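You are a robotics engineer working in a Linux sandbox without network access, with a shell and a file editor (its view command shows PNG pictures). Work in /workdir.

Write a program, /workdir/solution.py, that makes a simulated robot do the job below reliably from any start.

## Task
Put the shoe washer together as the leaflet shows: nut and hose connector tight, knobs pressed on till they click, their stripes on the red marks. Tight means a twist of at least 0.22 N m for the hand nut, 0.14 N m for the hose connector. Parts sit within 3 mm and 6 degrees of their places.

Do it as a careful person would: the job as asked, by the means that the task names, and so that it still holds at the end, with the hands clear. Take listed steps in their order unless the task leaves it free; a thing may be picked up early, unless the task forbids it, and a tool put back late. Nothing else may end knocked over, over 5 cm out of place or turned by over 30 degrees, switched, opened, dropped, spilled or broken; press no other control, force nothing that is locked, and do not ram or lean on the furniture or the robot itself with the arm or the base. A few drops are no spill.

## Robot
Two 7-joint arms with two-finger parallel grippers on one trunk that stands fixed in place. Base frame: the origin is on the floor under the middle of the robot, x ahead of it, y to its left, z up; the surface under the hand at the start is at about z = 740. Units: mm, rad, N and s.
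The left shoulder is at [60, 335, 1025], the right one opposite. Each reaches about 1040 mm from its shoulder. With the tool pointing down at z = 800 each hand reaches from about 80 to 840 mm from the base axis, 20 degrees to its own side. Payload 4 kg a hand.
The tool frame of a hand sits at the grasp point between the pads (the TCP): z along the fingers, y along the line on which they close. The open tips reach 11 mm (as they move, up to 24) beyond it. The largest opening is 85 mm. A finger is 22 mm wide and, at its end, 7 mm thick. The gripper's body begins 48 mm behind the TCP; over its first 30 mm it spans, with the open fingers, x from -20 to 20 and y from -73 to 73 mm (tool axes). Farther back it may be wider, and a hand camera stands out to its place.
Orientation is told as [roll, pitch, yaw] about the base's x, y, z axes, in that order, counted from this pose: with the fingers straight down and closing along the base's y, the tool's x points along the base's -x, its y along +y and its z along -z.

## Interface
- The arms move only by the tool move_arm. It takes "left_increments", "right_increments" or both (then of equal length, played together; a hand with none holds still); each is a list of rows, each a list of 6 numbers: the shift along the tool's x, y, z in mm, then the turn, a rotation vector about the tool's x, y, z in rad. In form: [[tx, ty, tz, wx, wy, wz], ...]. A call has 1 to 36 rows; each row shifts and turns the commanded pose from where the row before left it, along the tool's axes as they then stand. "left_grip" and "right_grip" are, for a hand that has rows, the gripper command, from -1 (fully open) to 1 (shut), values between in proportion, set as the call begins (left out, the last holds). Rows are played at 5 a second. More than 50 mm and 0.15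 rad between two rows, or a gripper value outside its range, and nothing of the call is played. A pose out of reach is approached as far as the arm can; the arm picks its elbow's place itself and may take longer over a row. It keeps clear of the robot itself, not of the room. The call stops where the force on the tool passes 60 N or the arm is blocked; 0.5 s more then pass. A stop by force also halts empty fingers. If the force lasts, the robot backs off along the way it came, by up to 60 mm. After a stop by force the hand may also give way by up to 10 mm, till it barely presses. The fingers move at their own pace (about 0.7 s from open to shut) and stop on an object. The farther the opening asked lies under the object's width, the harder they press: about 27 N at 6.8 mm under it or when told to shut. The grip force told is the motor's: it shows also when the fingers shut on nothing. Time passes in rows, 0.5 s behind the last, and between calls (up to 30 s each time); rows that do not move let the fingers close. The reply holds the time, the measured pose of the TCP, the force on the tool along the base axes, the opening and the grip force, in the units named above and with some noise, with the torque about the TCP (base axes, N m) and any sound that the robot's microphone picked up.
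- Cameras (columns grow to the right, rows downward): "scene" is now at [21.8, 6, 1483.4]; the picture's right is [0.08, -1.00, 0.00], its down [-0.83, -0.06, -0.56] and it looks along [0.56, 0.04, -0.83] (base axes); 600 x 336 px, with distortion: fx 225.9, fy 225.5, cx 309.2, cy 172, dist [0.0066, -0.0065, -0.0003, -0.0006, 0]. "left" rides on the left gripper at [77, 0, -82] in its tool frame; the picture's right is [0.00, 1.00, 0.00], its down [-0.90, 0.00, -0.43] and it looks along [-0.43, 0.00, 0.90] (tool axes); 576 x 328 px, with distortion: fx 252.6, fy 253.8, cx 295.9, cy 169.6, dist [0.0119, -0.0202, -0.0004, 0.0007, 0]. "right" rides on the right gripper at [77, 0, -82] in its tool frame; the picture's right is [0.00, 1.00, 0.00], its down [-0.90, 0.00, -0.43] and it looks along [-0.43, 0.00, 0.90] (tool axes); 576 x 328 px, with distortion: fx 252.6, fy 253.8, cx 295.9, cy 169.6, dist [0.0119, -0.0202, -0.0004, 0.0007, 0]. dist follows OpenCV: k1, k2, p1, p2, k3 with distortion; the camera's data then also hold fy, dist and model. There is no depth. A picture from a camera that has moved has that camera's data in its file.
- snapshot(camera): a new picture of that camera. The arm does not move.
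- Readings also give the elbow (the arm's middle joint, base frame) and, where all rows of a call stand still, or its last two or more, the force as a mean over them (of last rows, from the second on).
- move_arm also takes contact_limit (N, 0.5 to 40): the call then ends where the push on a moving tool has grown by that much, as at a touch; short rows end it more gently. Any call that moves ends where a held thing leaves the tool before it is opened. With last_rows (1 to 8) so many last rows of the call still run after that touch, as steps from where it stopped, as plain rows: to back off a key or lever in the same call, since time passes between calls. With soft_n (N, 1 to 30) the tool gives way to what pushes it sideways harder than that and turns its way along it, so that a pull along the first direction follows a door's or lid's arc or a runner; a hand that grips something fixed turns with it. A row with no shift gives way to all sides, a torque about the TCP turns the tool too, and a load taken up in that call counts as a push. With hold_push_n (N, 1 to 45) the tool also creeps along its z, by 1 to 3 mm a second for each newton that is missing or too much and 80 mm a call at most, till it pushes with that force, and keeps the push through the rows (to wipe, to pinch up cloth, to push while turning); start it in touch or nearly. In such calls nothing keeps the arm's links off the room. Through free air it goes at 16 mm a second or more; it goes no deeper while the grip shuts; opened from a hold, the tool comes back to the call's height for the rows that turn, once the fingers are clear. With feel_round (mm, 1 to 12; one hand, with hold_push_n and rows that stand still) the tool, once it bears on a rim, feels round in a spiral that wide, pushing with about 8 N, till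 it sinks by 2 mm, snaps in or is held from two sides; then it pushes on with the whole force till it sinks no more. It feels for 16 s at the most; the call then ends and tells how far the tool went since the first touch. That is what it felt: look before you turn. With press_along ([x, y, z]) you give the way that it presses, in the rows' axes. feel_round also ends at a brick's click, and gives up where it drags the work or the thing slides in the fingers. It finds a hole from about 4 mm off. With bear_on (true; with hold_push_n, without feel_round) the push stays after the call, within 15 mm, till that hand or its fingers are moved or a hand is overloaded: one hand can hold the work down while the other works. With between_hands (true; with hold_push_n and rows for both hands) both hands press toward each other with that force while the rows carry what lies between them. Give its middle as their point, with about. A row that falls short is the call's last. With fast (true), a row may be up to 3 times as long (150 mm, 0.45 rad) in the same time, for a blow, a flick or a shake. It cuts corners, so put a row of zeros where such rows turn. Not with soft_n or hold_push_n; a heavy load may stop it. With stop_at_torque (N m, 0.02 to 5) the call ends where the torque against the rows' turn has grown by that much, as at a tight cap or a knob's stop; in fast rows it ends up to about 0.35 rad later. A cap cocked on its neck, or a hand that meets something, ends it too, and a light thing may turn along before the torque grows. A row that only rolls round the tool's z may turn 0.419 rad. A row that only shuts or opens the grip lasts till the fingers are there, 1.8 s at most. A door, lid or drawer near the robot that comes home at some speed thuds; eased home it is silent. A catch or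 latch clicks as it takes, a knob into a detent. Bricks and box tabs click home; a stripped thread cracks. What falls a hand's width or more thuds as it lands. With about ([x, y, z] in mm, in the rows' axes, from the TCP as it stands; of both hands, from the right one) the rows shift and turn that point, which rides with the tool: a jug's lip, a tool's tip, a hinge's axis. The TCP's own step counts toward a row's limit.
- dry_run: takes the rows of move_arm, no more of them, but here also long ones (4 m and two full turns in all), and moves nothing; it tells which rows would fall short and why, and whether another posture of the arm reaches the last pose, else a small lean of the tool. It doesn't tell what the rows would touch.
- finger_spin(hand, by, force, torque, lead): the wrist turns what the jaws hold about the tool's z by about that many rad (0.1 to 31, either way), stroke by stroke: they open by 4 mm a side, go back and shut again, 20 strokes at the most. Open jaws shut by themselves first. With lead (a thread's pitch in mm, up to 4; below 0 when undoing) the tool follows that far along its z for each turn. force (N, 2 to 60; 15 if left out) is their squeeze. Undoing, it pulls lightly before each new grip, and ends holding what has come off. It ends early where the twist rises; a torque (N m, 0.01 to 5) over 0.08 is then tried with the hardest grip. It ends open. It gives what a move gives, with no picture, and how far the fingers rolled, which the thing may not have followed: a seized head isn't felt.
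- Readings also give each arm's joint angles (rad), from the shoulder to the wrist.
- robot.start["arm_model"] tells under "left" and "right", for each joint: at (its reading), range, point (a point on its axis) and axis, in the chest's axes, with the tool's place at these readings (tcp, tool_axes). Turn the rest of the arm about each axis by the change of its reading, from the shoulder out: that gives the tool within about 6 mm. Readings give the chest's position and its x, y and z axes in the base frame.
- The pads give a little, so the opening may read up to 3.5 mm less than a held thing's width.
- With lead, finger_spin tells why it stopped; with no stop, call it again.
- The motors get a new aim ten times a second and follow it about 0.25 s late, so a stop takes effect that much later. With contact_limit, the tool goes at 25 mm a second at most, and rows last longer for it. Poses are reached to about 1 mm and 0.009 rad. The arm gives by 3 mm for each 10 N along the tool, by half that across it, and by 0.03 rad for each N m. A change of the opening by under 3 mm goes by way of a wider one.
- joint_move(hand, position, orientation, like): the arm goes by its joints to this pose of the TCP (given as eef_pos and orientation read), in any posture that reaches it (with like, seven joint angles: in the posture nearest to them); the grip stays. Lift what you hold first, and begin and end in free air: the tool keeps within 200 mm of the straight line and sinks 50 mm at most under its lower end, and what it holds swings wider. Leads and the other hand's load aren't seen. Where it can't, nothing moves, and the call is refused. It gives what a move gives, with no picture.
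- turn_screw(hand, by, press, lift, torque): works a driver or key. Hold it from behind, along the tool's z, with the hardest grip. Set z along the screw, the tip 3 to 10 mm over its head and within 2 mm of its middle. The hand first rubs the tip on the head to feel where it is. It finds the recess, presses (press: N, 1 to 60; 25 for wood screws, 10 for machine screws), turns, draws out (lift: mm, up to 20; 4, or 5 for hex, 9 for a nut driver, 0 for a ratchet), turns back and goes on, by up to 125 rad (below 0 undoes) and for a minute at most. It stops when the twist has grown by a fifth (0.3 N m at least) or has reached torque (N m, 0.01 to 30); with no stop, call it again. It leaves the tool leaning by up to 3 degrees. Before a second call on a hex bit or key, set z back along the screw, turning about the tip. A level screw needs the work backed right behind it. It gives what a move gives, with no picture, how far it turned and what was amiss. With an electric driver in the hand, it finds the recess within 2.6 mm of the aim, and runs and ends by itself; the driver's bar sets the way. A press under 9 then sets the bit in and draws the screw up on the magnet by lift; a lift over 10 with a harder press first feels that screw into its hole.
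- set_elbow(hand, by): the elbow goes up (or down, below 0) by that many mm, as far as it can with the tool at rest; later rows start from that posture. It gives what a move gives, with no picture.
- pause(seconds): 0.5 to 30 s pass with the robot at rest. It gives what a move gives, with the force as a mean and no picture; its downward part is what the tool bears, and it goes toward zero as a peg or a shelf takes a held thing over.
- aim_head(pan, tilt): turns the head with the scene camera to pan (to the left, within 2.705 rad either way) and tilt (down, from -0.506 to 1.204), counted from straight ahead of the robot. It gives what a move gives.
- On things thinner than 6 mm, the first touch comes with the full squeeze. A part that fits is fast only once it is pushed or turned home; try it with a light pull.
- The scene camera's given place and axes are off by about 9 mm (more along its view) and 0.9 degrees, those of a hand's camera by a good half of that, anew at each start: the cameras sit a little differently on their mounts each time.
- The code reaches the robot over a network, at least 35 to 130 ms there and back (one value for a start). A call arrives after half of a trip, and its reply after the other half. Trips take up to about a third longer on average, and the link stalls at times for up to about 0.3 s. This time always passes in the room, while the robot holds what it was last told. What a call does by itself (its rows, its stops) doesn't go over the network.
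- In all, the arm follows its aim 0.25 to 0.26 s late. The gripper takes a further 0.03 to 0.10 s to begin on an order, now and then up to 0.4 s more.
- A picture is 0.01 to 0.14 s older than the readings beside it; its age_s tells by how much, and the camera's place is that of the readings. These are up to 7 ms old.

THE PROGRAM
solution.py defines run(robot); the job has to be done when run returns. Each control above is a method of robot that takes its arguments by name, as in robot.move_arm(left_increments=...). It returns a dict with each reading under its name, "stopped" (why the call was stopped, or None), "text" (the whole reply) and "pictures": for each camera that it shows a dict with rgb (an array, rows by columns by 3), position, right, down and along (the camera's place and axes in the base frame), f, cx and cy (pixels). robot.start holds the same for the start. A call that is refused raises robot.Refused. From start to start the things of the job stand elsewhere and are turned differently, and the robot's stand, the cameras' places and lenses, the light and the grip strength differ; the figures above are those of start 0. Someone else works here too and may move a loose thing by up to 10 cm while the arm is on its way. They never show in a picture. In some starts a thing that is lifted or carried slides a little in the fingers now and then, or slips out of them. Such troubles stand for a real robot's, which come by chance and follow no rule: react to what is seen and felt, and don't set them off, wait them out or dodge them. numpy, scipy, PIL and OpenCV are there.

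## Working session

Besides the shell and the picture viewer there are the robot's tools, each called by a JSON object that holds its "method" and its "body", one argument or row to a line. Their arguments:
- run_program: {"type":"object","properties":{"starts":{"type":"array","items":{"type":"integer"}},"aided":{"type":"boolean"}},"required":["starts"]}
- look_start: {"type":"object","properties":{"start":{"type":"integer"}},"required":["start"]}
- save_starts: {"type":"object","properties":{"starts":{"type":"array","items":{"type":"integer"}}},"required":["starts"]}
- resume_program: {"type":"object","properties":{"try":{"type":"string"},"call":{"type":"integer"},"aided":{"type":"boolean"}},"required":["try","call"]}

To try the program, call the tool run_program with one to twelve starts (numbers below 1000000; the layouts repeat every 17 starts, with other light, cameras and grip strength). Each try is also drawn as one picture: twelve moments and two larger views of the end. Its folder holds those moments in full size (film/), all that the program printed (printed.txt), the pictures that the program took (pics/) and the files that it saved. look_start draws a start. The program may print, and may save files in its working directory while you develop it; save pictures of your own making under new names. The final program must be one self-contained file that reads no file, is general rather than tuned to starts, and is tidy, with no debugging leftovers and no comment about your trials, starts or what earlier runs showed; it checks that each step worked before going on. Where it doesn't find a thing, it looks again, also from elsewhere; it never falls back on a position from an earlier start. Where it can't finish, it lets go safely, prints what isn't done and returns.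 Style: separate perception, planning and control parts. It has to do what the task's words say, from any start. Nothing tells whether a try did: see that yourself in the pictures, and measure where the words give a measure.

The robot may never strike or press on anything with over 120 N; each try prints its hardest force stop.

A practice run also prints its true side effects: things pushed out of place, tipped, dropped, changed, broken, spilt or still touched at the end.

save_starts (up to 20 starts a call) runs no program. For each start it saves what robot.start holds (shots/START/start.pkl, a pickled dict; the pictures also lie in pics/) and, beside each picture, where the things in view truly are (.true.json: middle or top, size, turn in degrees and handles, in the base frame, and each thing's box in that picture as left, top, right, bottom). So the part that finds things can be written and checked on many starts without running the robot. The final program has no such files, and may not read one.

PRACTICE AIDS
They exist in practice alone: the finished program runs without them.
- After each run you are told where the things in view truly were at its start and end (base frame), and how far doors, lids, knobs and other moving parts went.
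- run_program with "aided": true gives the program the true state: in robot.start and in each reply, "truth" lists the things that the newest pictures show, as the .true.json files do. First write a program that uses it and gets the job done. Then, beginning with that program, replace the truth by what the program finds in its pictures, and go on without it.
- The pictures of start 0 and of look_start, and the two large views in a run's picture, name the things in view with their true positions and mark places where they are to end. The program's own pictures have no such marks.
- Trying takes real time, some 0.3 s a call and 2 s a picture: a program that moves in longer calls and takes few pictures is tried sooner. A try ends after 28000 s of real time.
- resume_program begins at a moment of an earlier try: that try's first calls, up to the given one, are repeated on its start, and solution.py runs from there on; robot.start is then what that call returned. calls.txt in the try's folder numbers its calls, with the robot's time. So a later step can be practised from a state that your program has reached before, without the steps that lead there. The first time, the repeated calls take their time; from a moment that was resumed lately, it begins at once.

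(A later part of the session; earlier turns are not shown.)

View /workdir/v/a.png

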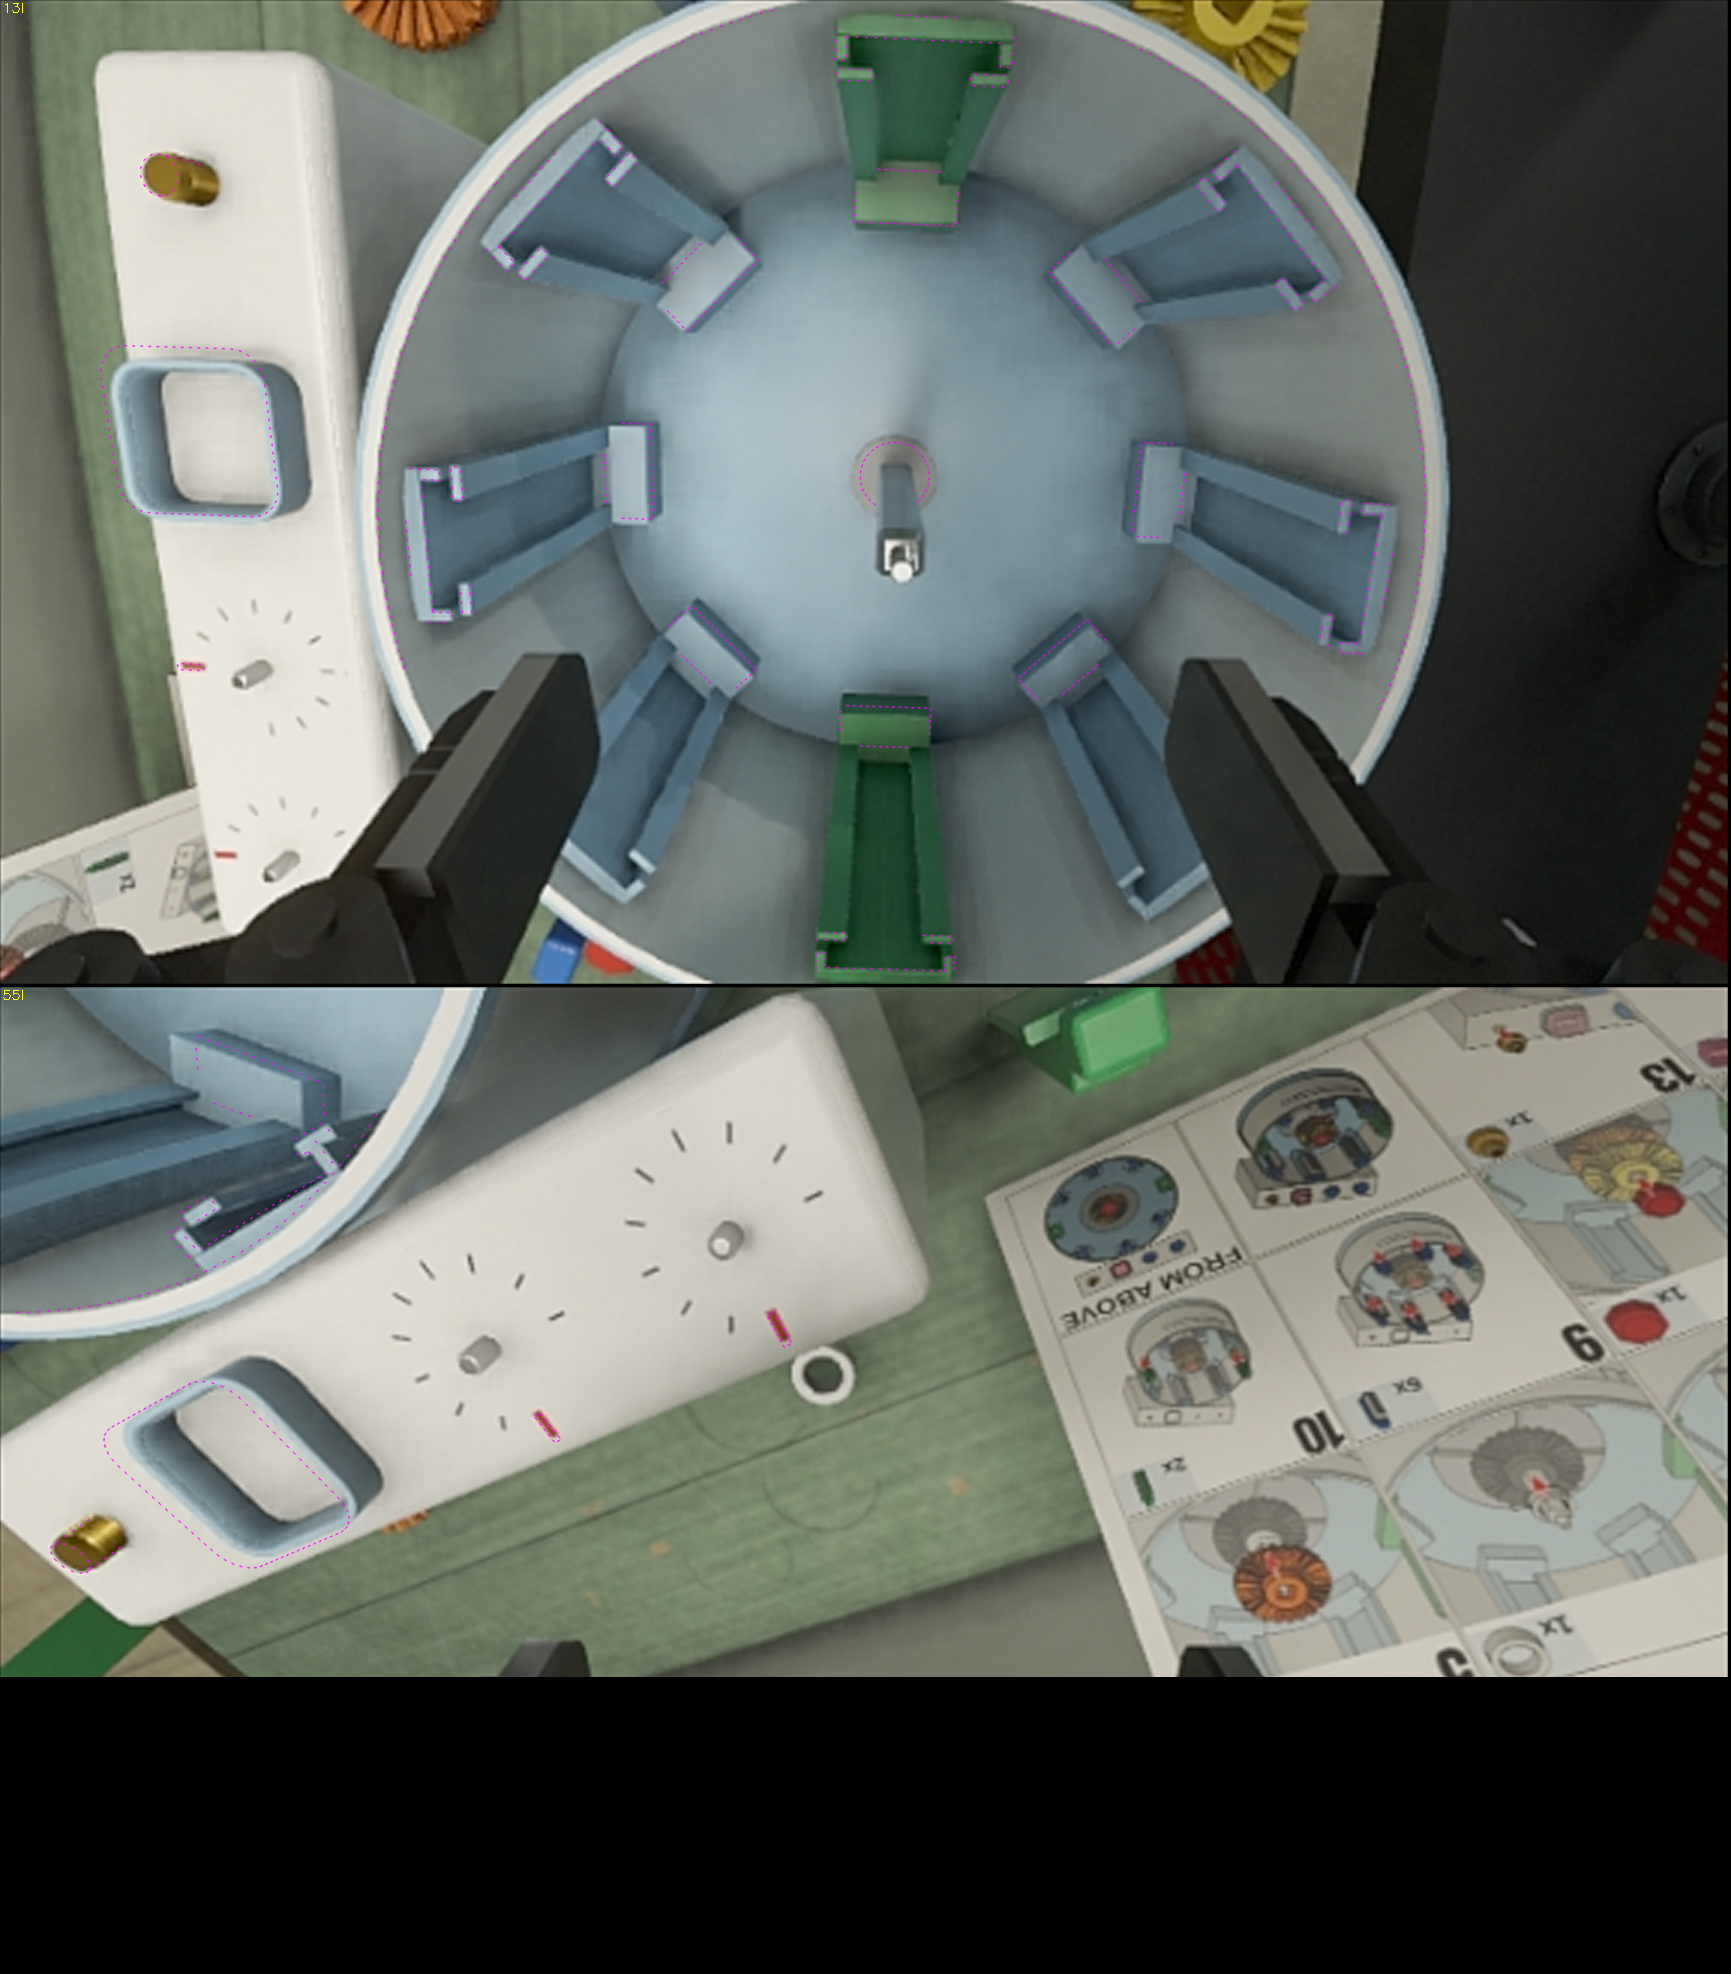

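```bash
cd /workdir; ls; ls src dev runs; wc -l src/*; cat src/00_head.py src/10_geometry.py
```

```text
build.py
dev
pics
runs
shots
solution.py
src
start0
truth_all.txt
v
dev:
ba.py
cal004.npy
cal005r.npy
col.py
dv.py
m1.py
m2.py
m3.py
m4.py
probe_base.py
sheet.py
sol.py
t.py
zoom.py

runs:
002_start9
003_start12
004_start0
005_start0

src:
00_head.py
10_geometry.py
20_shapes.py
30_vision.py
   17 src/00_head.py
  242 src/10_geometry.py
   40 src/20_shapes.py
  240 src/30_vision.py
  539 total
"""Puts the shoe washer together as its leaflet shows.

The file has five parts: geometry, the shapes of the things, perception, planning and control.
Lengths are in mm, angles in rad, and a pose is a 4 x 4 matrix in the base frame.
"""
import itertools
from dataclasses import dataclass, field
from functools import cached_property, lru_cache

import cv2
import numpy as np
from scipy import ndimage
from scipy.spatial.transform import Rotation

SIDES = ("left", "right")
UP = np.array([0.0, 0.0, 1.0])
deg = np.radians
# ======================================================================================
# Geometry
# ======================================================================================

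def frame(position=(0, 0, 0), rotation=None):
    pose = np.eye(4)
    pose[:3, 3] = position
    if rotation is not None:
        pose[:3, :3] = rotation
    return pose


def shift(x=0.0, y=0.0, z=0.0):
    return frame((x, y, z))


def turn(x=0.0, y=0.0, z=0.0):
    """The pose that turns by the rotation vector (x, y, z)."""
    return frame(rotation=cv2.Rodrigues(np.array([x, y, z], float))[0])


def nudge(step):
    """The pose of a shift and a rotation vector, given as six numbers."""
    return shift(*step[:3]) @ turn(*step[3:6])


def inverse(pose):
    return frame(-pose[:3, :3].T @ pose[:3, 3], pose[:3, :3].T)


def apply(pose, points):
    return np.asarray(points, float) @ pose[:3, :3].T + pose[:3, 3]


def step_between(start, end):
    """Shift and rotation vector from one pose to another, in the axes of the first."""
    delta = inverse(start) @ end
    return np.r_[delta[:3, 3], Rotation.from_matrix(delta[:3, :3]).as_rotvec()]


def gap(first, second):
    """Distance and angle between two poses."""
    step = step_between(first, second)
    return norm(step[:3]), norm(step[3:])


def blend(start, end, share):
    return start @ nudge(step_between(start, end) * share)


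def raised(pose, height):
    return shift(z=height) @ pose


def norm(vectors):
    return np.linalg.norm(vectors, axis=-1)


def unit(vectors):
    return vectors / np.maximum(norm(vectors), 1e-9)[..., None]


def dot(first, second):
    return (first * second).sum(-1)


def wrap(angle, period=2 * np.pi):
    return (angle + period / 2) % period - period / 2


def heading(pose):
    return np.arctan2(pose[1, 0], pose[0, 0])


def lean(pose):
    """Angle between a pose's z axis and straight up."""
    return np.arccos(np.clip(pose[2, 2], -1, 1))


def swing(source, target):
    """The least rotation, as a pose, that takes one direction to another."""
    axis = np.cross(source, target)
    return turn(*unit(axis) * np.arctan2(norm(axis), dot(source, target)))


def ramp(values, low, high):
    """0 at `low`, 1 at `high`, and a straight line between."""
    return np.clip((values - low) / (high - low), 0, 1)


def rounded_outline(half_x, half_y, corner):
    count = int(np.ceil(2.2 * np.sqrt(corner))) + 1
    points = []
    for quarter, signs in enumerate(((1, 1), (-1, 1), (-1, -1), (1, -1))):
        angles = (quarter + np.linspace(0, 1, count)) * np.pi / 2
        middle = np.multiply(signs, (half_x - corner, half_y - corner))
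        points += list(middle + corner * np.c_[np.cos(angles), np.sin(angles)])
    points = np.array(points)
    return points[norm(points - np.roll(points, 1, 0)) > 1e-6]


class Prism:
    """A convex outline, drawn out along z from `low` to `high`."""

    def __init__(self, outline, low, high):
        self.outline, self.low, self.high = outline, low, high
        self.sides = np.roll(outline, -1, 0) - outline
        self.outward = unit(np.c_[self.sides[:, 1], -self.sides[:, 0], np.zeros(len(outline))])
        self.normals = np.vstack([self.outward, UP, -UP])
        self.offsets = np.r_[dot(self.outward[:, :2], outline), high, -low]
        self.corners = np.vstack([np.c_[outline, np.full(len(outline), z)] for z in (low, high)])

    def crossing(self, origin, rays):
        """Where rays enter and leave, and the faces they do it through."""
        slope = rays @ self.normals.T
        reach = (self.offsets - self.normals @ origin) / np.where(abs(slope) < 1e-9, 1e-9, slope)
        entering = np.where(slope <= -1e-9, reach, -np.inf)
        leaving = np.where(slope > -1e-9, reach, np.inf)
        return entering.max(1), leaving.min(1), entering.argmax(1), leaving.argmin(1)

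    def rim(self, height, spacing):
        """Points round the outline at a height, and the outline's direction at each."""
        ends = np.cumsum(norm(self.sides))
        count = max(8, int(ends[-1] / spacing))
        along = (np.arange(count) + 0.5) * ends[-1] / count
        side = np.searchsorted(ends, along)
        direction = unit(self.sides[side])
        points = self.outline[side] + self.sides[side] - direction * (ends[side] - along)[:, None]
        return np.c_[points, np.full(count, height)], np.c_[direction, np.zeros(count)]

    def uprights(self, eye, spacing):
        """Points on the upright edges that show from `eye`: sharp corners and the contour."""
        facing = self.offsets[:-2] < self.outward @ eye
        sharp = dot(self.outward, np.roll(self.outward, 1, 0)) < 0.75
        shown = (facing != np.roll(facing, 1)) | (sharp & facing)
        count = max(1, int((self.high - self.low) / spacing))
        heights = self.low + (np.arange(count) + 0.5) * (self.high - self.low) / count
        points = np.c_[np.repeat(self.outline[shown], count, 0), np.tile(heights, shown.sum())]
        return points, np.tile(UP, (len(points), 1))


class Solid:
    """An upright block with rounded corners, or a regular prism, maybe with a hole from above.

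    `hole` is (half x, half y, corner radius, depth).  `edges` names the edges that are crisp
    enough to measure by: t(op), b(ottom), u(pright) and h(ole).
    """

    def __init__(self, colour, half, z, at=(0, 0), corner=0.0, hole=None, spin=0.0, sides=None,
                 edges="tbuh"):
        self.colour, self.half, self.z, self.corner, self.edges = colour, half, z, corner, edges
        self.place = turn(z=spin) @ shift(*at)
        self.hole = hole
        if sides:
            angles = np.arange(sides) * 2 * np.pi / sides
            outline = half[0] * np.c_[np.cos(angles), np.sin(angles)]
        else:
            outline = rounded_outline(*half, corner)
        self.outer = Prism(self._placed(outline), *z)
        self.inner = hole and Prism(self._placed(rounded_outline(*hole[:3])), z[1] - hole[3], z[1] + 1)
        self.middle = apply(self.place, (0, 0, np.mean(z)))
        self.radius = norm(self.outer.corners - self.middle).max()

    def _placed(self, outline):
        return outline @ self.place[:2, :2].T + self.place[:2, 3]

    def hit(self, origin, rays):
        """Distance along each ray to this solid (inf for a miss) and the normal there."""
        enter, leave, face, _ = self.outer.crossing(origin, rays)
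        normals = self.outer.normals[face]
        if self.inner:
            hole_enter, hole_leave, _, hole_face = self.inner.crossing(origin, rays)
            through = (hole_enter <= enter) & (enter < hole_leave)
            enter = np.where(through, hole_leave, enter)
            normals = np.where(through[:, None], -self.inner.normals[hole_face], normals)
        return np.where((enter < leave - 1e-6) & (enter > 0), enter, np.inf), normals

    def distance(self, points):
        """Signed distance of points from this solid."""
        local = abs((points[..., :2] - self.place[:2, 3]) @ self.place[:2, :2])

        def across(half_x, half_y, corner):
            x, y = local[..., 0] - half_x + corner, local[..., 1] - half_y + corner
            return np.hypot(np.maximum(x, 0), np.maximum(y, 0)) + np.minimum(np.maximum(x, y), 0) - corner

        flat = across(*self.half, self.corner)
        if self.hole:
            floor = self.z[1] - self.hole[3]
            flat = np.maximum(flat, np.minimum(-across(*self.hole[:3]), points[..., 2] - floor))
        tall = abs(points[..., 2] - np.mean(self.z)) - np.ptp(self.z) / 2
        return np.hypot(np.maximum(flat, 0), np.maximum(tall, 0)) + np.minimum(np.maximum(flat, tall), 0)

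    def edge_points(self, eye, spacing):
        found = [(np.zeros((0, 3)), np.zeros((0, 3)))]
        if "t" in self.edges:
            found.append(self.outer.rim(self.z[1], spacing))
        if "b" in self.edges:
            found.append(self.outer.rim(self.z[0], spacing))
        if "u" in self.edges:
            found.append(self.outer.uprights(eye, spacing))
        if "h" in self.edges and self.inner:
            found.append(self.inner.rim(self.z[1], spacing))
        return np.vstack([points for points, _ in found]), np.vstack([along for _, along in found])


def cylinder(colour, radius, z, **more):
    return Solid(colour, (radius, radius), z, corner=radius, **more)


def block(colour, x, y, z, **more):
    return Solid(colour, (np.ptp(x) / 2, np.ptp(y) / 2), z, at=(np.mean(x), np.mean(y)), **more)


@dataclass(eq=False)
class Body:
    """Solids that stand somewhere together."""
    solids: tuple
    pose: np.ndarray

    def cast(self, origin, rays):
        """Distance to the first solid that each ray meets, its index (-1: none) and its normal."""
        origin, rays = apply(inverse(self.pose), origin), rays @ self.pose[:3, :3]
        depth, index, normals = np.full(len(rays), np.inf), np.full(len(rays), -1), np.zeros_like(rays)
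        for number, solid in enumerate(self.solids):
            offset = solid.middle - origin
            near = np.flatnonzero(offset @ offset - (rays @ offset) ** 2 < solid.radius ** 2)
            if len(near):
                reach, normal = solid.hit(origin, rays[near])
                first = reach < depth[near]
                depth[near[first]], index[near[first]], normals[near[first]] = reach[first], number, normal[first]
        return depth, index, normals @ self.pose[:3, :3].T

    def distance(self, points):
        local = apply(inverse(self.pose), points)
        return np.min([solid.distance(local) for solid in self.solids], axis=0)

    def corners(self):
        return apply(self.pose, np.vstack([solid.outer.corners for solid in self.solids]))


def first_hit(bodies, origin, rays):
    return np.min([np.full(len(rays), np.inf)] + [body.cast(origin, rays)[0] for body in bodies], axis=0)
```

```bash
cd /workdir; cat src/20_shapes.py src/30_vision.py; cat build.py; cat dev/dv.py dev/probe_base.py
```

```text
# ======================================================================================
# The shapes of the things
# ======================================================================================

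# The washer's frame lies on the table under the spindle, with x toward the console.
TUB_INSIDE, TUB_OUTSIDE, TUB_FLOOR, TUB_TOP = 151.0, 156.0, 54.0, 234.0
SPINDLE_SEAT, SPINDLE_TOP, STUD_TOP = 56.0, 209.0, 228.0
RAIL_FOOT, RAIL_LIPS, RAIL_TOP = 70.0, 215.0, 221.0
SLOT_FRONT, SLOT_BACK = 139.5, 145.3
CONSOLE_TOP = 234.0
SHAFTS, HOLDER, INLET = ((190.0, 100.0), (190.0, 36.0)), (190.0, -36.0), (190.0, -100.0)
RAILS = tuple((number * np.pi / 4, "filter" if number % 4 == 2 else "brush") for number in range(8))


def rail_solids(angle, colour):
    def piece(x, y, z, edges="t"):
        return block(colour, x, y, z, spin=angle, edges=edges)

    return [piece((SLOT_BACK, TUB_INSIDE), (-24, 24), (TUB_FLOOR, RAIL_TOP)),
            piece((SLOT_FRONT, SLOT_BACK), (20.8, 24), (TUB_FLOOR, RAIL_TOP)),
            piece((SLOT_FRONT, SLOT_BACK), (-24, -20.8), (TUB_FLOOR, RAIL_TOP)),
            piece((136.5, SLOT_FRONT), (13.5, 24), (TUB_FLOOR, RAIL_LIPS)),
            piece((136.5, SLOT_FRONT), (-24, -13.5), (TUB_FLOOR, RAIL_LIPS)),
            piece((122, SLOT_BACK), (-24, 24), (TUB_FLOOR, RAIL_FOOT))]


TUB = cylinder("casing", TUB_OUTSIDE, (0, TUB_TOP), edges="h",
               hole=(TUB_INSIDE, TUB_INSIDE, TUB_INSIDE, TUB_TOP - TUB_FLOOR))
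CONSOLE = block("casing", (158, 222), (-130, 130), (0, CONSOLE_TOP), corner=6, edges="")
WASHER = (
    TUB, CONSOLE,
    cylinder("casing", 159, (0, 40), edges=""),
    cylinder("steel", 18, (TUB_FLOOR, SPINDLE_SEAT), edges="t"),
    Solid("steel", (7.5, 7.5), (SPINDLE_SEAT, SPINDLE_TOP), edges=""),
    cylinder("steel", 3.8, (SPINDLE_TOP, STUD_TOP), edges=""),
    *(cylinder("steel", 3, (CONSOLE_TOP, CONSOLE_TOP + 9), at=at, edges="") for at in SHAFTS),
    *(block("red", (x + 18, x + 26), (y - 1, y + 1), (CONSOLE_TOP, CONSOLE_TOP + 0.2), edges="t") for x, y in SHAFTS),
    Solid("pale", (22, 22), (CONSOLE_TOP, CONSOLE_TOP + 13), at=HOLDER, corner=8, hole=(19, 19, 5, 13), edges="t"),
    cylinder("brass", 5, (CONSOLE_TOP, CONSOLE_TOP + 12), at=INLET, edges="tu"),
    *(solid for angle, kind in RAILS for solid in rail_solids(angle, "pale" if kind == "brush" else "green")))
# ======================================================================================
# Perception: pictures, colours and model fitting
# ======================================================================================

CAMERA_ON_TOOL = frame((77, 0, -82), turn(y=-deg(25.5))[:3, :3] @ np.array([[0, -1, 0], [1, 0, 0], [0, 0, 1]]))
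TABLE_TINT = np.array([-0.15, -0.24])
# Hue range (degrees) and the saturations from which a colour begins to count and counts in full,
# in the plane of log(red / green) and log(blue / green).
HUES = {"blue": (108, 142, 0.22, 0.42), "green": (192, 228, 0.42, 0.62), "red": (-24, 2, 0.55, 0.85),
        "pink": (-2, 32, 0.15, 0.3), "orange": (-64, -38, 0.5, 0.8), "yellow": (-92, -72, 0.4, 0.7),
        "brass": (-92, -66, 0.4, 0.65), "wood": (-68, -46, 0.3, 0.45), "pale": (125, 175, 0.06, 0.14)}


@dataclass
class Camera:
    """What has been learnt about a camera: how it really sits, and its colour cast."""
    mount: np.ndarray = field(default_factory=lambda: np.eye(4))
    cast: np.ndarray = field(default_factory=lambda: np.zeros(2))


class View:
    """One picture, with the means to go between its pixels and the room."""

    def __init__(self, picture, camera, screens=()):
        self.rgb, self.camera, self.screens = np.asarray(picture["rgb"], np.float32), camera, list(screens)
        axes = np.array([picture[name] for name in ("right", "down", "along")], float).T
        self.told = frame(picture["position"], Rotation.from_matrix(axes).as_matrix())
        self.focus = np.array([picture["f"], picture.get("fy", picture["f"])])
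        self.centre = np.array([picture["cx"], picture["cy"]])
        self.lens = np.array(picture.get("dist", np.zeros(5)), float)
        self.size = np.array(self.rgb.shape[1::-1])
        self._evidence = {}

    @property
    def pose(self):
        return self.told @ self.camera.mount

    @property
    def eye(self):
        return self.pose[:3, 3]

    def pixels(self, local):
        """Pixels of points given in the camera's frame; points behind it land far outside."""
        depth = np.maximum(local[..., 2], 1e-3)
        x, y = local[..., 0] / depth, local[..., 1] / depth
        k1, k2, p1, p2, k3 = self.lens
        square = np.minimum(x * x + y * y, 2.5)
        radial = 1 + square * (k1 + square * (k2 + square * k3))
        x, y = np.clip(x, -9, 9), np.clip(y, -9, 9)
        bent = np.stack([x * radial + 2 * p1 * x * y + p2 * (square + 2 * x * x),
                         y * radial + 2 * p2 * x * y + p1 * (square + 2 * y * y)], -1)
        return bent * self.focus + self.centre

    def project(self, points):
        return self.pixels(apply(inverse(self.pose), points))

    def rays(self, pixels):
        matrix = np.array([[self.focus[0], 0, self.centre[0]], [0, self.focus[1], self.centre[1]], [0, 0, 1]])
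        flat = cv2.undistortPoints(np.array(pixels, float).reshape(-1, 1, 2), matrix, self.lens)[:, 0]
        return unit(np.c_[flat, np.ones(len(flat))]) @ self.pose[:3, :3].T

    def holds(self, pixels, border=1.0):
        return np.all((pixels >= border) & (pixels <= self.size - 1 - border), axis=-1)

    def sees(self, points, others=()):
        """Which points lie in the picture with nothing known in front of them."""
        offsets = points - self.eye
        free = first_hit([*self.screens, *others], self.eye, unit(offsets)) > norm(offsets) - 2
        return free & self.holds(self.project(points))

    @cached_property
    def logs(self):
        return np.log(cv2.GaussianBlur(self.rgb, (0, 0), 0.6) + 6)

    @cached_property
    def tint(self):
        return self.logs[..., ::2] - self.logs[..., 1:2]

    @cached_property
    def light(self):
        return self.logs.mean(2)

    def evidence(self, colour):
        """How much each pixel looks like a colour, from 0 to 1; None for a colour that doesn't tell."""
        if colour not in self._evidence:
            found = self._rate(colour)
            self._evidence[colour] = None if found is None else found.astype(np.float32)
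        return self._evidence[colour]

    def _rate(self, colour):
        tint = self.tint - self.camera.cast
        if colour in HUES:
            low, high, faint, full = HUES[colour]
            off = abs(wrap(np.degrees(np.arctan2(tint[..., 1], tint[..., 0])) - (low + high) / 2, 360))
            return ramp(off - (high - low) / 2, 7, 0) * ramp(norm(tint), faint, full)
        if colour in ("white", "grey", "black"):
            neutral = ramp(norm(tint - (0, -0.01)), 0.19, 0.11)
            if colour == "black":
                return ramp(norm(tint - (0.01, 0.03)), 0.2, 0.1) * ramp(self.light - np.median(self.light), 0.1, -0.4)
            return neutral * ramp(self.light - np.median(self.light), -0.9, -0.4)
        return None


def sample(image, pixels):
    """Bicubic values of an image at a table of pixels."""
    table = np.ascontiguousarray(pixels, np.float32)
    return cv2.remap(image, table[..., 0], table[..., 1], cv2.INTER_CUBIC, borderMode=cv2.BORDER_REPLICATE)


class Edges:
    """The edges of a body that a view should show, and where the picture really has them."""

    def __init__(self, view, body, others=(), spacing=3.0):
        self.view = view
        eye = apply(inverse(body.pose), view.eye)
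        found = [solid.edge_points(eye, spacing * norm(solid.middle - eye) / view.focus[0]) for solid in body.solids]
        local, along = (np.vstack(part) for part in zip(*found))
        points, along = apply(body.pose, local), along @ body.pose[:3, :3].T
        pixels = view.project(points)
        tangent = view.project(points + along) - pixels
        distance = norm(points - view.eye)
        keep = view.holds(pixels, 3) & (norm(tangent) * distance > 0.1 * view.focus[0])
        self.local, self.pixels, self.tangent = local[keep], pixels[keep], unit(tangent[keep])
        self.normal = self.tangent[:, ::-1] * (1, -1)
        self.count = 0
        if keep.any():
            self._keep_real(body, [*view.screens, *others], distance[keep])

    def _keep_real(self, body, others, distance):
        """Keeps the edges in sight at which the colour or the slope of the surface changes."""
        flanks = np.vstack([self.pixels + offset * self.normal for offset in (-0.4, 0.4)])
        rays = self.view.rays(flanks)
        depth, index, normals = (part.reshape(2, len(distance), *part.shape[1:])
                                 for part in body.cast(self.view.eye, rays))
        wider = self.view.rays(np.vstack([self.pixels + offset * self.normal for offset in (-2, 2)]))
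        screened = first_hit(others, self.view.eye, wider).reshape(2, -1).min(0) < distance + 2
        colours = np.array([solid.colour for solid in body.solids] + [""])[index]
        differs = (colours[0] != colours[1]) | (dot(normals[0], normals[1]) < 0.75)
        keep = differs & ~screened & (depth.min(0) > distance - 3) & (depth.min(0) < distance + 12)
        self.local, self.pixels = self.local[keep], self.pixels[keep]
        self.tangent, self.normal = self.tangent[keep], self.normal[keep]
        self.colours, self.rise = colours[:, keep], (normals[1, keep, 2] - normals[0, keep, 2])
        self.count = int(keep.sum())

    def _slopes(self, image, steps, chosen=slice(None)):
        """Change of an image across each edge, at the given distances from it."""
        across = self.pixels[chosen, None] + self.normal[chosen, None] * steps[:, None]
        half, side = self.normal[chosen, None] * 0.7, self.tangent[chosen, None] * 0.8
        return sum(sample(image, across + half + offset) - sample(image, across - half + offset)
                   for offset in (-side, side)) / 2

    def _expected_change(self, steps):
        """How well the picture changes as the colours on both sides, or light from above, demand."""
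        response = np.zeros((self.count, len(steps)))
        telling = np.zeros(self.count, bool)
        differs = self.colours[0] != self.colours[1]
        for colour in np.unique(self.colours):
            sign = (self.colours[1] == colour) * 1.0 - (self.colours[0] == colour)
            chosen = differs & (sign != 0)
            if chosen.any() and self.view.evidence(colour) is not None:
                response[chosen] += sign[chosen, None] * self._slopes(self.view.evidence(colour), steps, chosen)
                telling |= chosen
        shaded = ~telling & (abs(self.rise) > 0.6) & np.all(self.colours != "", axis=0)
        if shaded.any():
            response[shaded] = 1.5 * np.sign(self.rise[shaded, None]) * self._slopes(self.view.light, steps, shaded)
        return response

    def measure(self, reach):
        """Finds each edge within `reach` pixels: by colour if that is far, else by contrast."""
        steps = np.arange(-reach, reach + 0.01, 0.25 if reach <= 2 else 0.5)
        if reach <= 2:
            response = norm(self._slopes(self.view.rgb, steps)) / 60
        else:
            response = self._expected_change(steps)
        before, middle, after = response[:, :-2], response[:, 1:-1], response[:, 2:]
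        peaks = np.where((middle > before) & (middle >= after), np.minimum(middle, 0.8), 0)
        best = np.argmax(peaks * np.exp(-(steps[1:-1] / reach) ** 2), axis=1)
        rows = np.arange(self.count)
        before, middle, after = before[rows, best], middle[rows, best], after[rows, best]
        between = np.clip((after - before) / np.maximum(2 * (2 * middle - before - after), 1e-6), -0.5, 0.5)
        self.found = self.pixels + self.normal * (steps[best + 1] + between * (steps[1] - steps[0]))[:, None]
        self.weight = ramp(peaks[rows, best], 0.06, 0.4)

    def misses(self, camera_from_body):
        return dot(self.view.pixels(apply(camera_from_body, self.local)) - self.found, self.normal)


def solve(misses, weights, spreads, drift, scale):
    """Robust least squares over small steps, each of which has a prior spread about `-drift`."""
    spreads, step = np.asarray(spreads, float), np.zeros(len(spreads))
    current = misses(step)
    jacobian = np.array([(misses(probe) - current) * 100 for probe in np.diag(spreads) / 100]).T
    for _ in range(5):
        weight = weights / (1 + ((current + jacobian @ step) / scale) ** 2) / max(scale, 0.7) ** 2
        normal = jacobian.T @ (weight[:, None] * jacobian) + np.eye(len(spreads))
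        step = -np.linalg.solve(normal, jacobian.T @ (weight * current) + drift / spreads)
    return step * spreads, np.sqrt(np.diag(np.linalg.inv(normal))) * spreads


@dataclass
class Fit:
    pose: np.ndarray
    share: float        # of the expected edges, the share that lies where the pose puts it
    doubt: np.ndarray   # standard deviation of the pose's six numbers


def fit_edges(views, body, spreads, reaches=(6, 3, 2, 1.5), others=(), pivot=None, cameras=(), spacing=3.0):
    """Moves a body till its edges lie on those in the views.

    `spreads` tell how far it may shift and turn in the axes of `pivot` (by default the room's axes
    at the body).  The mounts of `cameras` are corrected along with it.
    """
    if pivot is None:
        pivot = frame(body.pose[:3, 3])
    spreads = np.r_[spreads, np.tile([6, 6, 6, 0.015, 0.015, 0.015], len(cameras))]
    pose, drift, doubt, share = body.pose, np.zeros(len(spreads)), spreads, 0.0

    def moved(step):
        return pivot @ nudge(step) @ inverse(pivot) @ pose

    def misses(step):
        mounts = {id(camera): nudge(step[6 * number:]) for number, camera in enumerate(cameras, 1)}
        at = moved(step)
        return np.concatenate([group.misses(inverse(group.view.pose @ mounts.get(id(group.view.camera), np.eye(4))) @ at)
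                               for group in groups])

    for reach in reaches:
        groups = [Edges(view, Body(body.solids, pose), others, spacing) for view in views]
        groups = [group for group in groups if group.count]
        if not groups:
            return Fit(pose, 0.0, spreads[:6])
        for group in groups:
            group.measure(reach)
        weights = np.concatenate([group.weight for group in groups])
        step, doubt = solve(misses, weights, spreads, drift, max(0.4, reach / 4))
        share = float(np.mean((abs(misses(step)) < max(0.9, reach / 3)) & (weights > 0.15)))
        pose, drift = moved(step), drift + step
        for number, camera in enumerate(cameras, 1):
            camera.mount = camera.mount @ nudge(step[6 * number:])
    return Fit(pose, share, doubt[:6])
import glob,sys,os
os.chdir('/workdir')
parts=[open(f).read().strip('\n') for f in sorted(glob.glob('src/*.py'))]
code='\n\n\n'.join(parts)+'\n'
open('dev/sol.py','w').write(code)
extra=''.join('\n\n'+open(f).read() for f in sys.argv[1:] if f!='-n')
if '-n' not in sys.argv: open('solution.py','w').write(code+extra)
from sol import *
import glob,json,pickle,time
from zoom import grid
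def rundir(run): return glob.glob(f'/workdir/runs/{int(run):03d}_*')[0]
def loadv(run,cams=None):
    cams=cams or {c:Camera() for c in ('left','right','scene')}; out={}
    for f in sorted(glob.glob(f'{rundir(run)}/pics/*.json')):
        if 'true' in f: continue
        p=json.load(open(f)); p['rgb']=cv2.imread(f[:-4]+'png')[:,:,::-1].copy()
        n,c=f.split('/')[-1][:-5].split('_'); n=int(n)
        v=View(p,cams[c]); v.name=f'{n}{c[0]}'; v.side=c; out[n if n else c]=v
    return out,cams
def overlay(v,bodies,box=None,s=3,gain=1.3,others=(),pad=12,spacing=2.0,reach=None,size=None):
    Es=[Edges(v,b,others,spacing) for b in bodies]
    if box is None:
        px=np.vstack([v.project(b.corners()) for b in bodies]); lo=np.clip(px.min(0)-pad,0,v.size-20).astype(int); hi=np.clip(px.max(0)+pad,lo+10,v.size).astype(int); box=(*lo,*hi)
    if box=='all': box=(0,0,*v.size)
    x0,y0,x1,y1=box
    if size: s=size/max(x1-x0,y1-y0)
    M=np.array([[s,0,(0.5-x0)*s-0.5],[0,s,(0.5-y0)*s-0.5]],float)
    im=cv2.warpAffine(v.rgb[:,:,::-1].copy(),M,(int((x1-x0)*s),int((y1-y0)*s)),flags=cv2.INTER_CUBIC)
    im=np.clip(255*(np.maximum(im,0)/255.)**(1/gain),0,255).astype(np.uint8)
    T=lambda p:tuple(np.round(((np.array(p)-[x0,y0]+0.5)*s-0.5)*16).astype(int).tolist())
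    for E in Es:
        if not E.count: continue
        for p,t in zip(E.pixels,E.tangent): cv2.line(im,T(p-t*.4),T(p+t*.4),(255,0,255),1,cv2.LINE_AA,4)
        if reach:
            E.measure(reach)
            for p,w in zip(E.found,E.weight):
                if w>.1: cv2.circle(im,T(p),12,(0,255,255),-1,cv2.LINE_AA,4)
    cv2.putText(im,getattr(v,'name',''),(2,12),0,.45,(0,255,255),1)
    return im
def ps(T): return f'{np.round(T[:3,3],2).tolist()} yaw {np.degrees(heading(T)):.2f} lean {np.degrees(lean(T)):.1f}'
def fitdims(views,make,params,free,pose,spreads,cameras=(),iters=6,others=(),reaches=None,spacing=2.0):
    """offline: fit shape parameters too (edge points follow the solids' corners)"""
    params=dict(params)
    for it in range(iters):
        solids=make(params)
        reach=(reaches or [3,2,2,2,1.5,1.5,1.5,1.5,1.5])[it]
        pose=fit_edges(views,Body(solids,pose),spreads,(reach,),others=others,cameras=cameras).pose
        if reach>2: continue
        gs=[g for g in (Edges(v,Body(solids,pose),others,spacing) for v in views) if g.count]
        for g in gs: g.measure(reach)
        def dense(sol,eye):
            return [s.edge_points(eye,0.1) for s in sol]
        from scipy.spatial import cKDTree
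        D=[]
        for g in gs:
            eye=apply(inverse(pose),g.view.eye); base=dense(solids,eye)
            own=np.concatenate([np.full(len(p),i) for i,(p,_) in enumerate(base)]); P=np.vstack([p for p,_ in base])
            d0,i0=cKDTree(P).query(g.local); dl=[]
            for k in free:
                q=dict(params); q[k]+=0.3; alt=dense(make(q),eye); d=np.zeros_like(g.local)
                for i in np.unique(own[i0]):
                    m=own[i0]==i
                    if len(alt[i][0])==len(base[i][0]) and np.allclose(alt[i][0],base[i][0]): continue
                    _,j=cKDTree(alt[i][0]).query(g.local[m]); dd=alt[i][0][j]-P[i0[m]]; t=alt[i][1][j]; d[m]=(dd-t*dot(dd,t)[:,None])/0.3
                dl.append(d)
            D.append(np.array(dl))
        pv=frame(pose[:3,3]); nc=6+6*len(cameras)
        def mis(step):
            out=[]; mounts={id(c):nudge(step[6*n:]) for n,c in enumerate(cameras,1)}
            for g,d in zip(gs,D):
                T=inverse(g.view.pose@mounts.get(id(g.view.camera),np.eye(4)))@pv@nudge(step)@inverse(pv)@pose
                out.append(dot(g.view.pixels(apply(T,g.local+np.tensordot(step[nc:],d,1)))-g.found,g.normal))
            return np.concatenate(out)
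        sp=np.r_[spreads,np.tile([6,6,6,.015,.015,.015],len(cameras)),np.full(len(free),1.)]
        w=np.concatenate([g.weight for g in gs])
        st,sd=solve(mis,w,sp,np.zeros(len(sp)),0.4)
        pose=pv@nudge(st)@inverse(pv)@pose
        for n,c in enumerate(cameras,1): c.mount=c.mount@nudge(st[6*n:])
        for k,d in zip(free,st[nc:]): params[k]+=d
    print({k:(round(float(params[k]),2),round(float(e),2)) for k,e in zip(free,sd[nc:])},ps(pose),'share',np.mean((abs(mis(st))<.7)&(w>.15)).round(2))
    return params,pose
import numpy as np, pickle, os, time
from scipy.spatial.transform import Rotation as Rot
R0=np.diag([-1.,1,-1])
def ori(r,p,y): return Rot.from_euler('xyz',[r,p,y]).as_matrix()@R0
def split(R):
    z=R[:,2]; ax=np.cross([0,0,-1.],z); s=np.linalg.norm(ax); t=ax/s*np.arctan2(s,-z[2]) if s>1e-9 else np.zeros(3)
    M=Rot.from_rotvec(-t).as_matrix()@R@R0
    return t,np.arctan2(M[1,0],M[0,0])
def join(t,y): return Rot.from_rotvec(t).as_matrix()@ori(0,0,y)
SH={'left':np.array([60,335,1025.]),'right':np.array([60,-335,1025.])}
class P:
    def __init__(s,robot):
        s.r=robot; s.last=robot.start; s.log=[]
        s.cur={h:s.pose(h) for h in('left','right')}
    def pose(s,h,r=None):
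        r=r or s.last
        return np.array(r[h+'_eef_pos']), Rot.from_euler('xyz',r[h+'_orientation']).as_matrix()@R0
    def unwrap(s,h,p,R):
        t,y=split(R); w=p-309.5*R[:,2]-SH[h]; az=np.arctan2(w[1],w[0])
        return t,az+(y-az)%(2*np.pi)
    def go(s,h,p,R=None,step=45,still=0,v=True,grip=None,**kw):
        p0,Rc=s.cur[h]; p=np.array(p,float)
        if R is None: R=Rc
        t0,y0=s.unwrap(h,p0,Rc); t1,y1=s.unwrap(h,p,R)
        if kw.pop('short',False) or Rot.from_matrix(Rc.T@R).magnitude()<0.2: y1=y0+(y1-y0+np.pi)%(2*np.pi)-np.pi
        n=int(max(1,np.ceil(np.linalg.norm(p-p0)/step),np.ceil(np.hypot(np.linalg.norm(t1-t0)*1.2,y1-y0)/0.135)))
        rows=[];Rk=Rc
        for i in range(1,n+1):
            Rn=join(t0+(t1-t0)*i/n,y0+(y1-y0)*i/n)
            rows.append([float(x) for x in list(Rk.T@(p-p0)/n)+list(Rot.from_matrix(Rk.T@Rn).as_rotvec())]); Rk=Rn
        rows+=[[0]*6]*still
        if grip is not None: kw[h+'_grip']=grip
        for k in range(0,len(rows),36):
            r=s.last=s.r.move_arm(**{h+'_increments':rows[k:k+36]},**kw)
            if r['stopped']: break
        s.cur[h]=(p,R)
        q,Q=s.pose(h)
        if r['stopped'] or np.linalg.norm(q-p)>8 or Rot.from_matrix(Q@R.T).magnitude()>0.03 or 'hold_push_n' in kw: s.cur[h]=(q,Q)
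        if v: print('go',h[0],np.round(p,1).tolist(),'err',np.round(q-p,1).tolist(),np.round(Rot.from_matrix(Q@R.T).as_rotvec(),3).tolist(),'F',r[h+'_ft_force'],'open',r[h+'_opening'],r[h+'_grasp_force'],r['stopped'],[(k,r[k]) for k in r if k not in s.r.start and k!='truth' and 'allow' not in k])
        return r
    def grip(s,h,w,still=4):
        return s.go(h,*s.cur[h],still=still,grip=float(np.clip(1-2*w/85,-1,1)))
    def snap(s,h,tag=''):
        r=s.r.snapshot(camera=h)
        s.log.append((tag,h,r,s.last)); return r
    def look(s,h,target,dist,yaw,pitch,tag='',up=None):
        R=ori(0,pitch,yaw)
        al=R@np.array([-.43,0,.903]); c=np.array(target)-al*dist
        p=c-R@np.array([77,0,-82.])
        if up:
            s.go(h,[*s.cur[h][0][:2],up],v=False); s.go(h,[*p[:2],up],R,v=False)
        s.go(h,p,R,still=2); return s.snap(h,tag)
    def save(s,name='log.pkl'):
        pickle.dump(s.log,open(name,'wb'))
```

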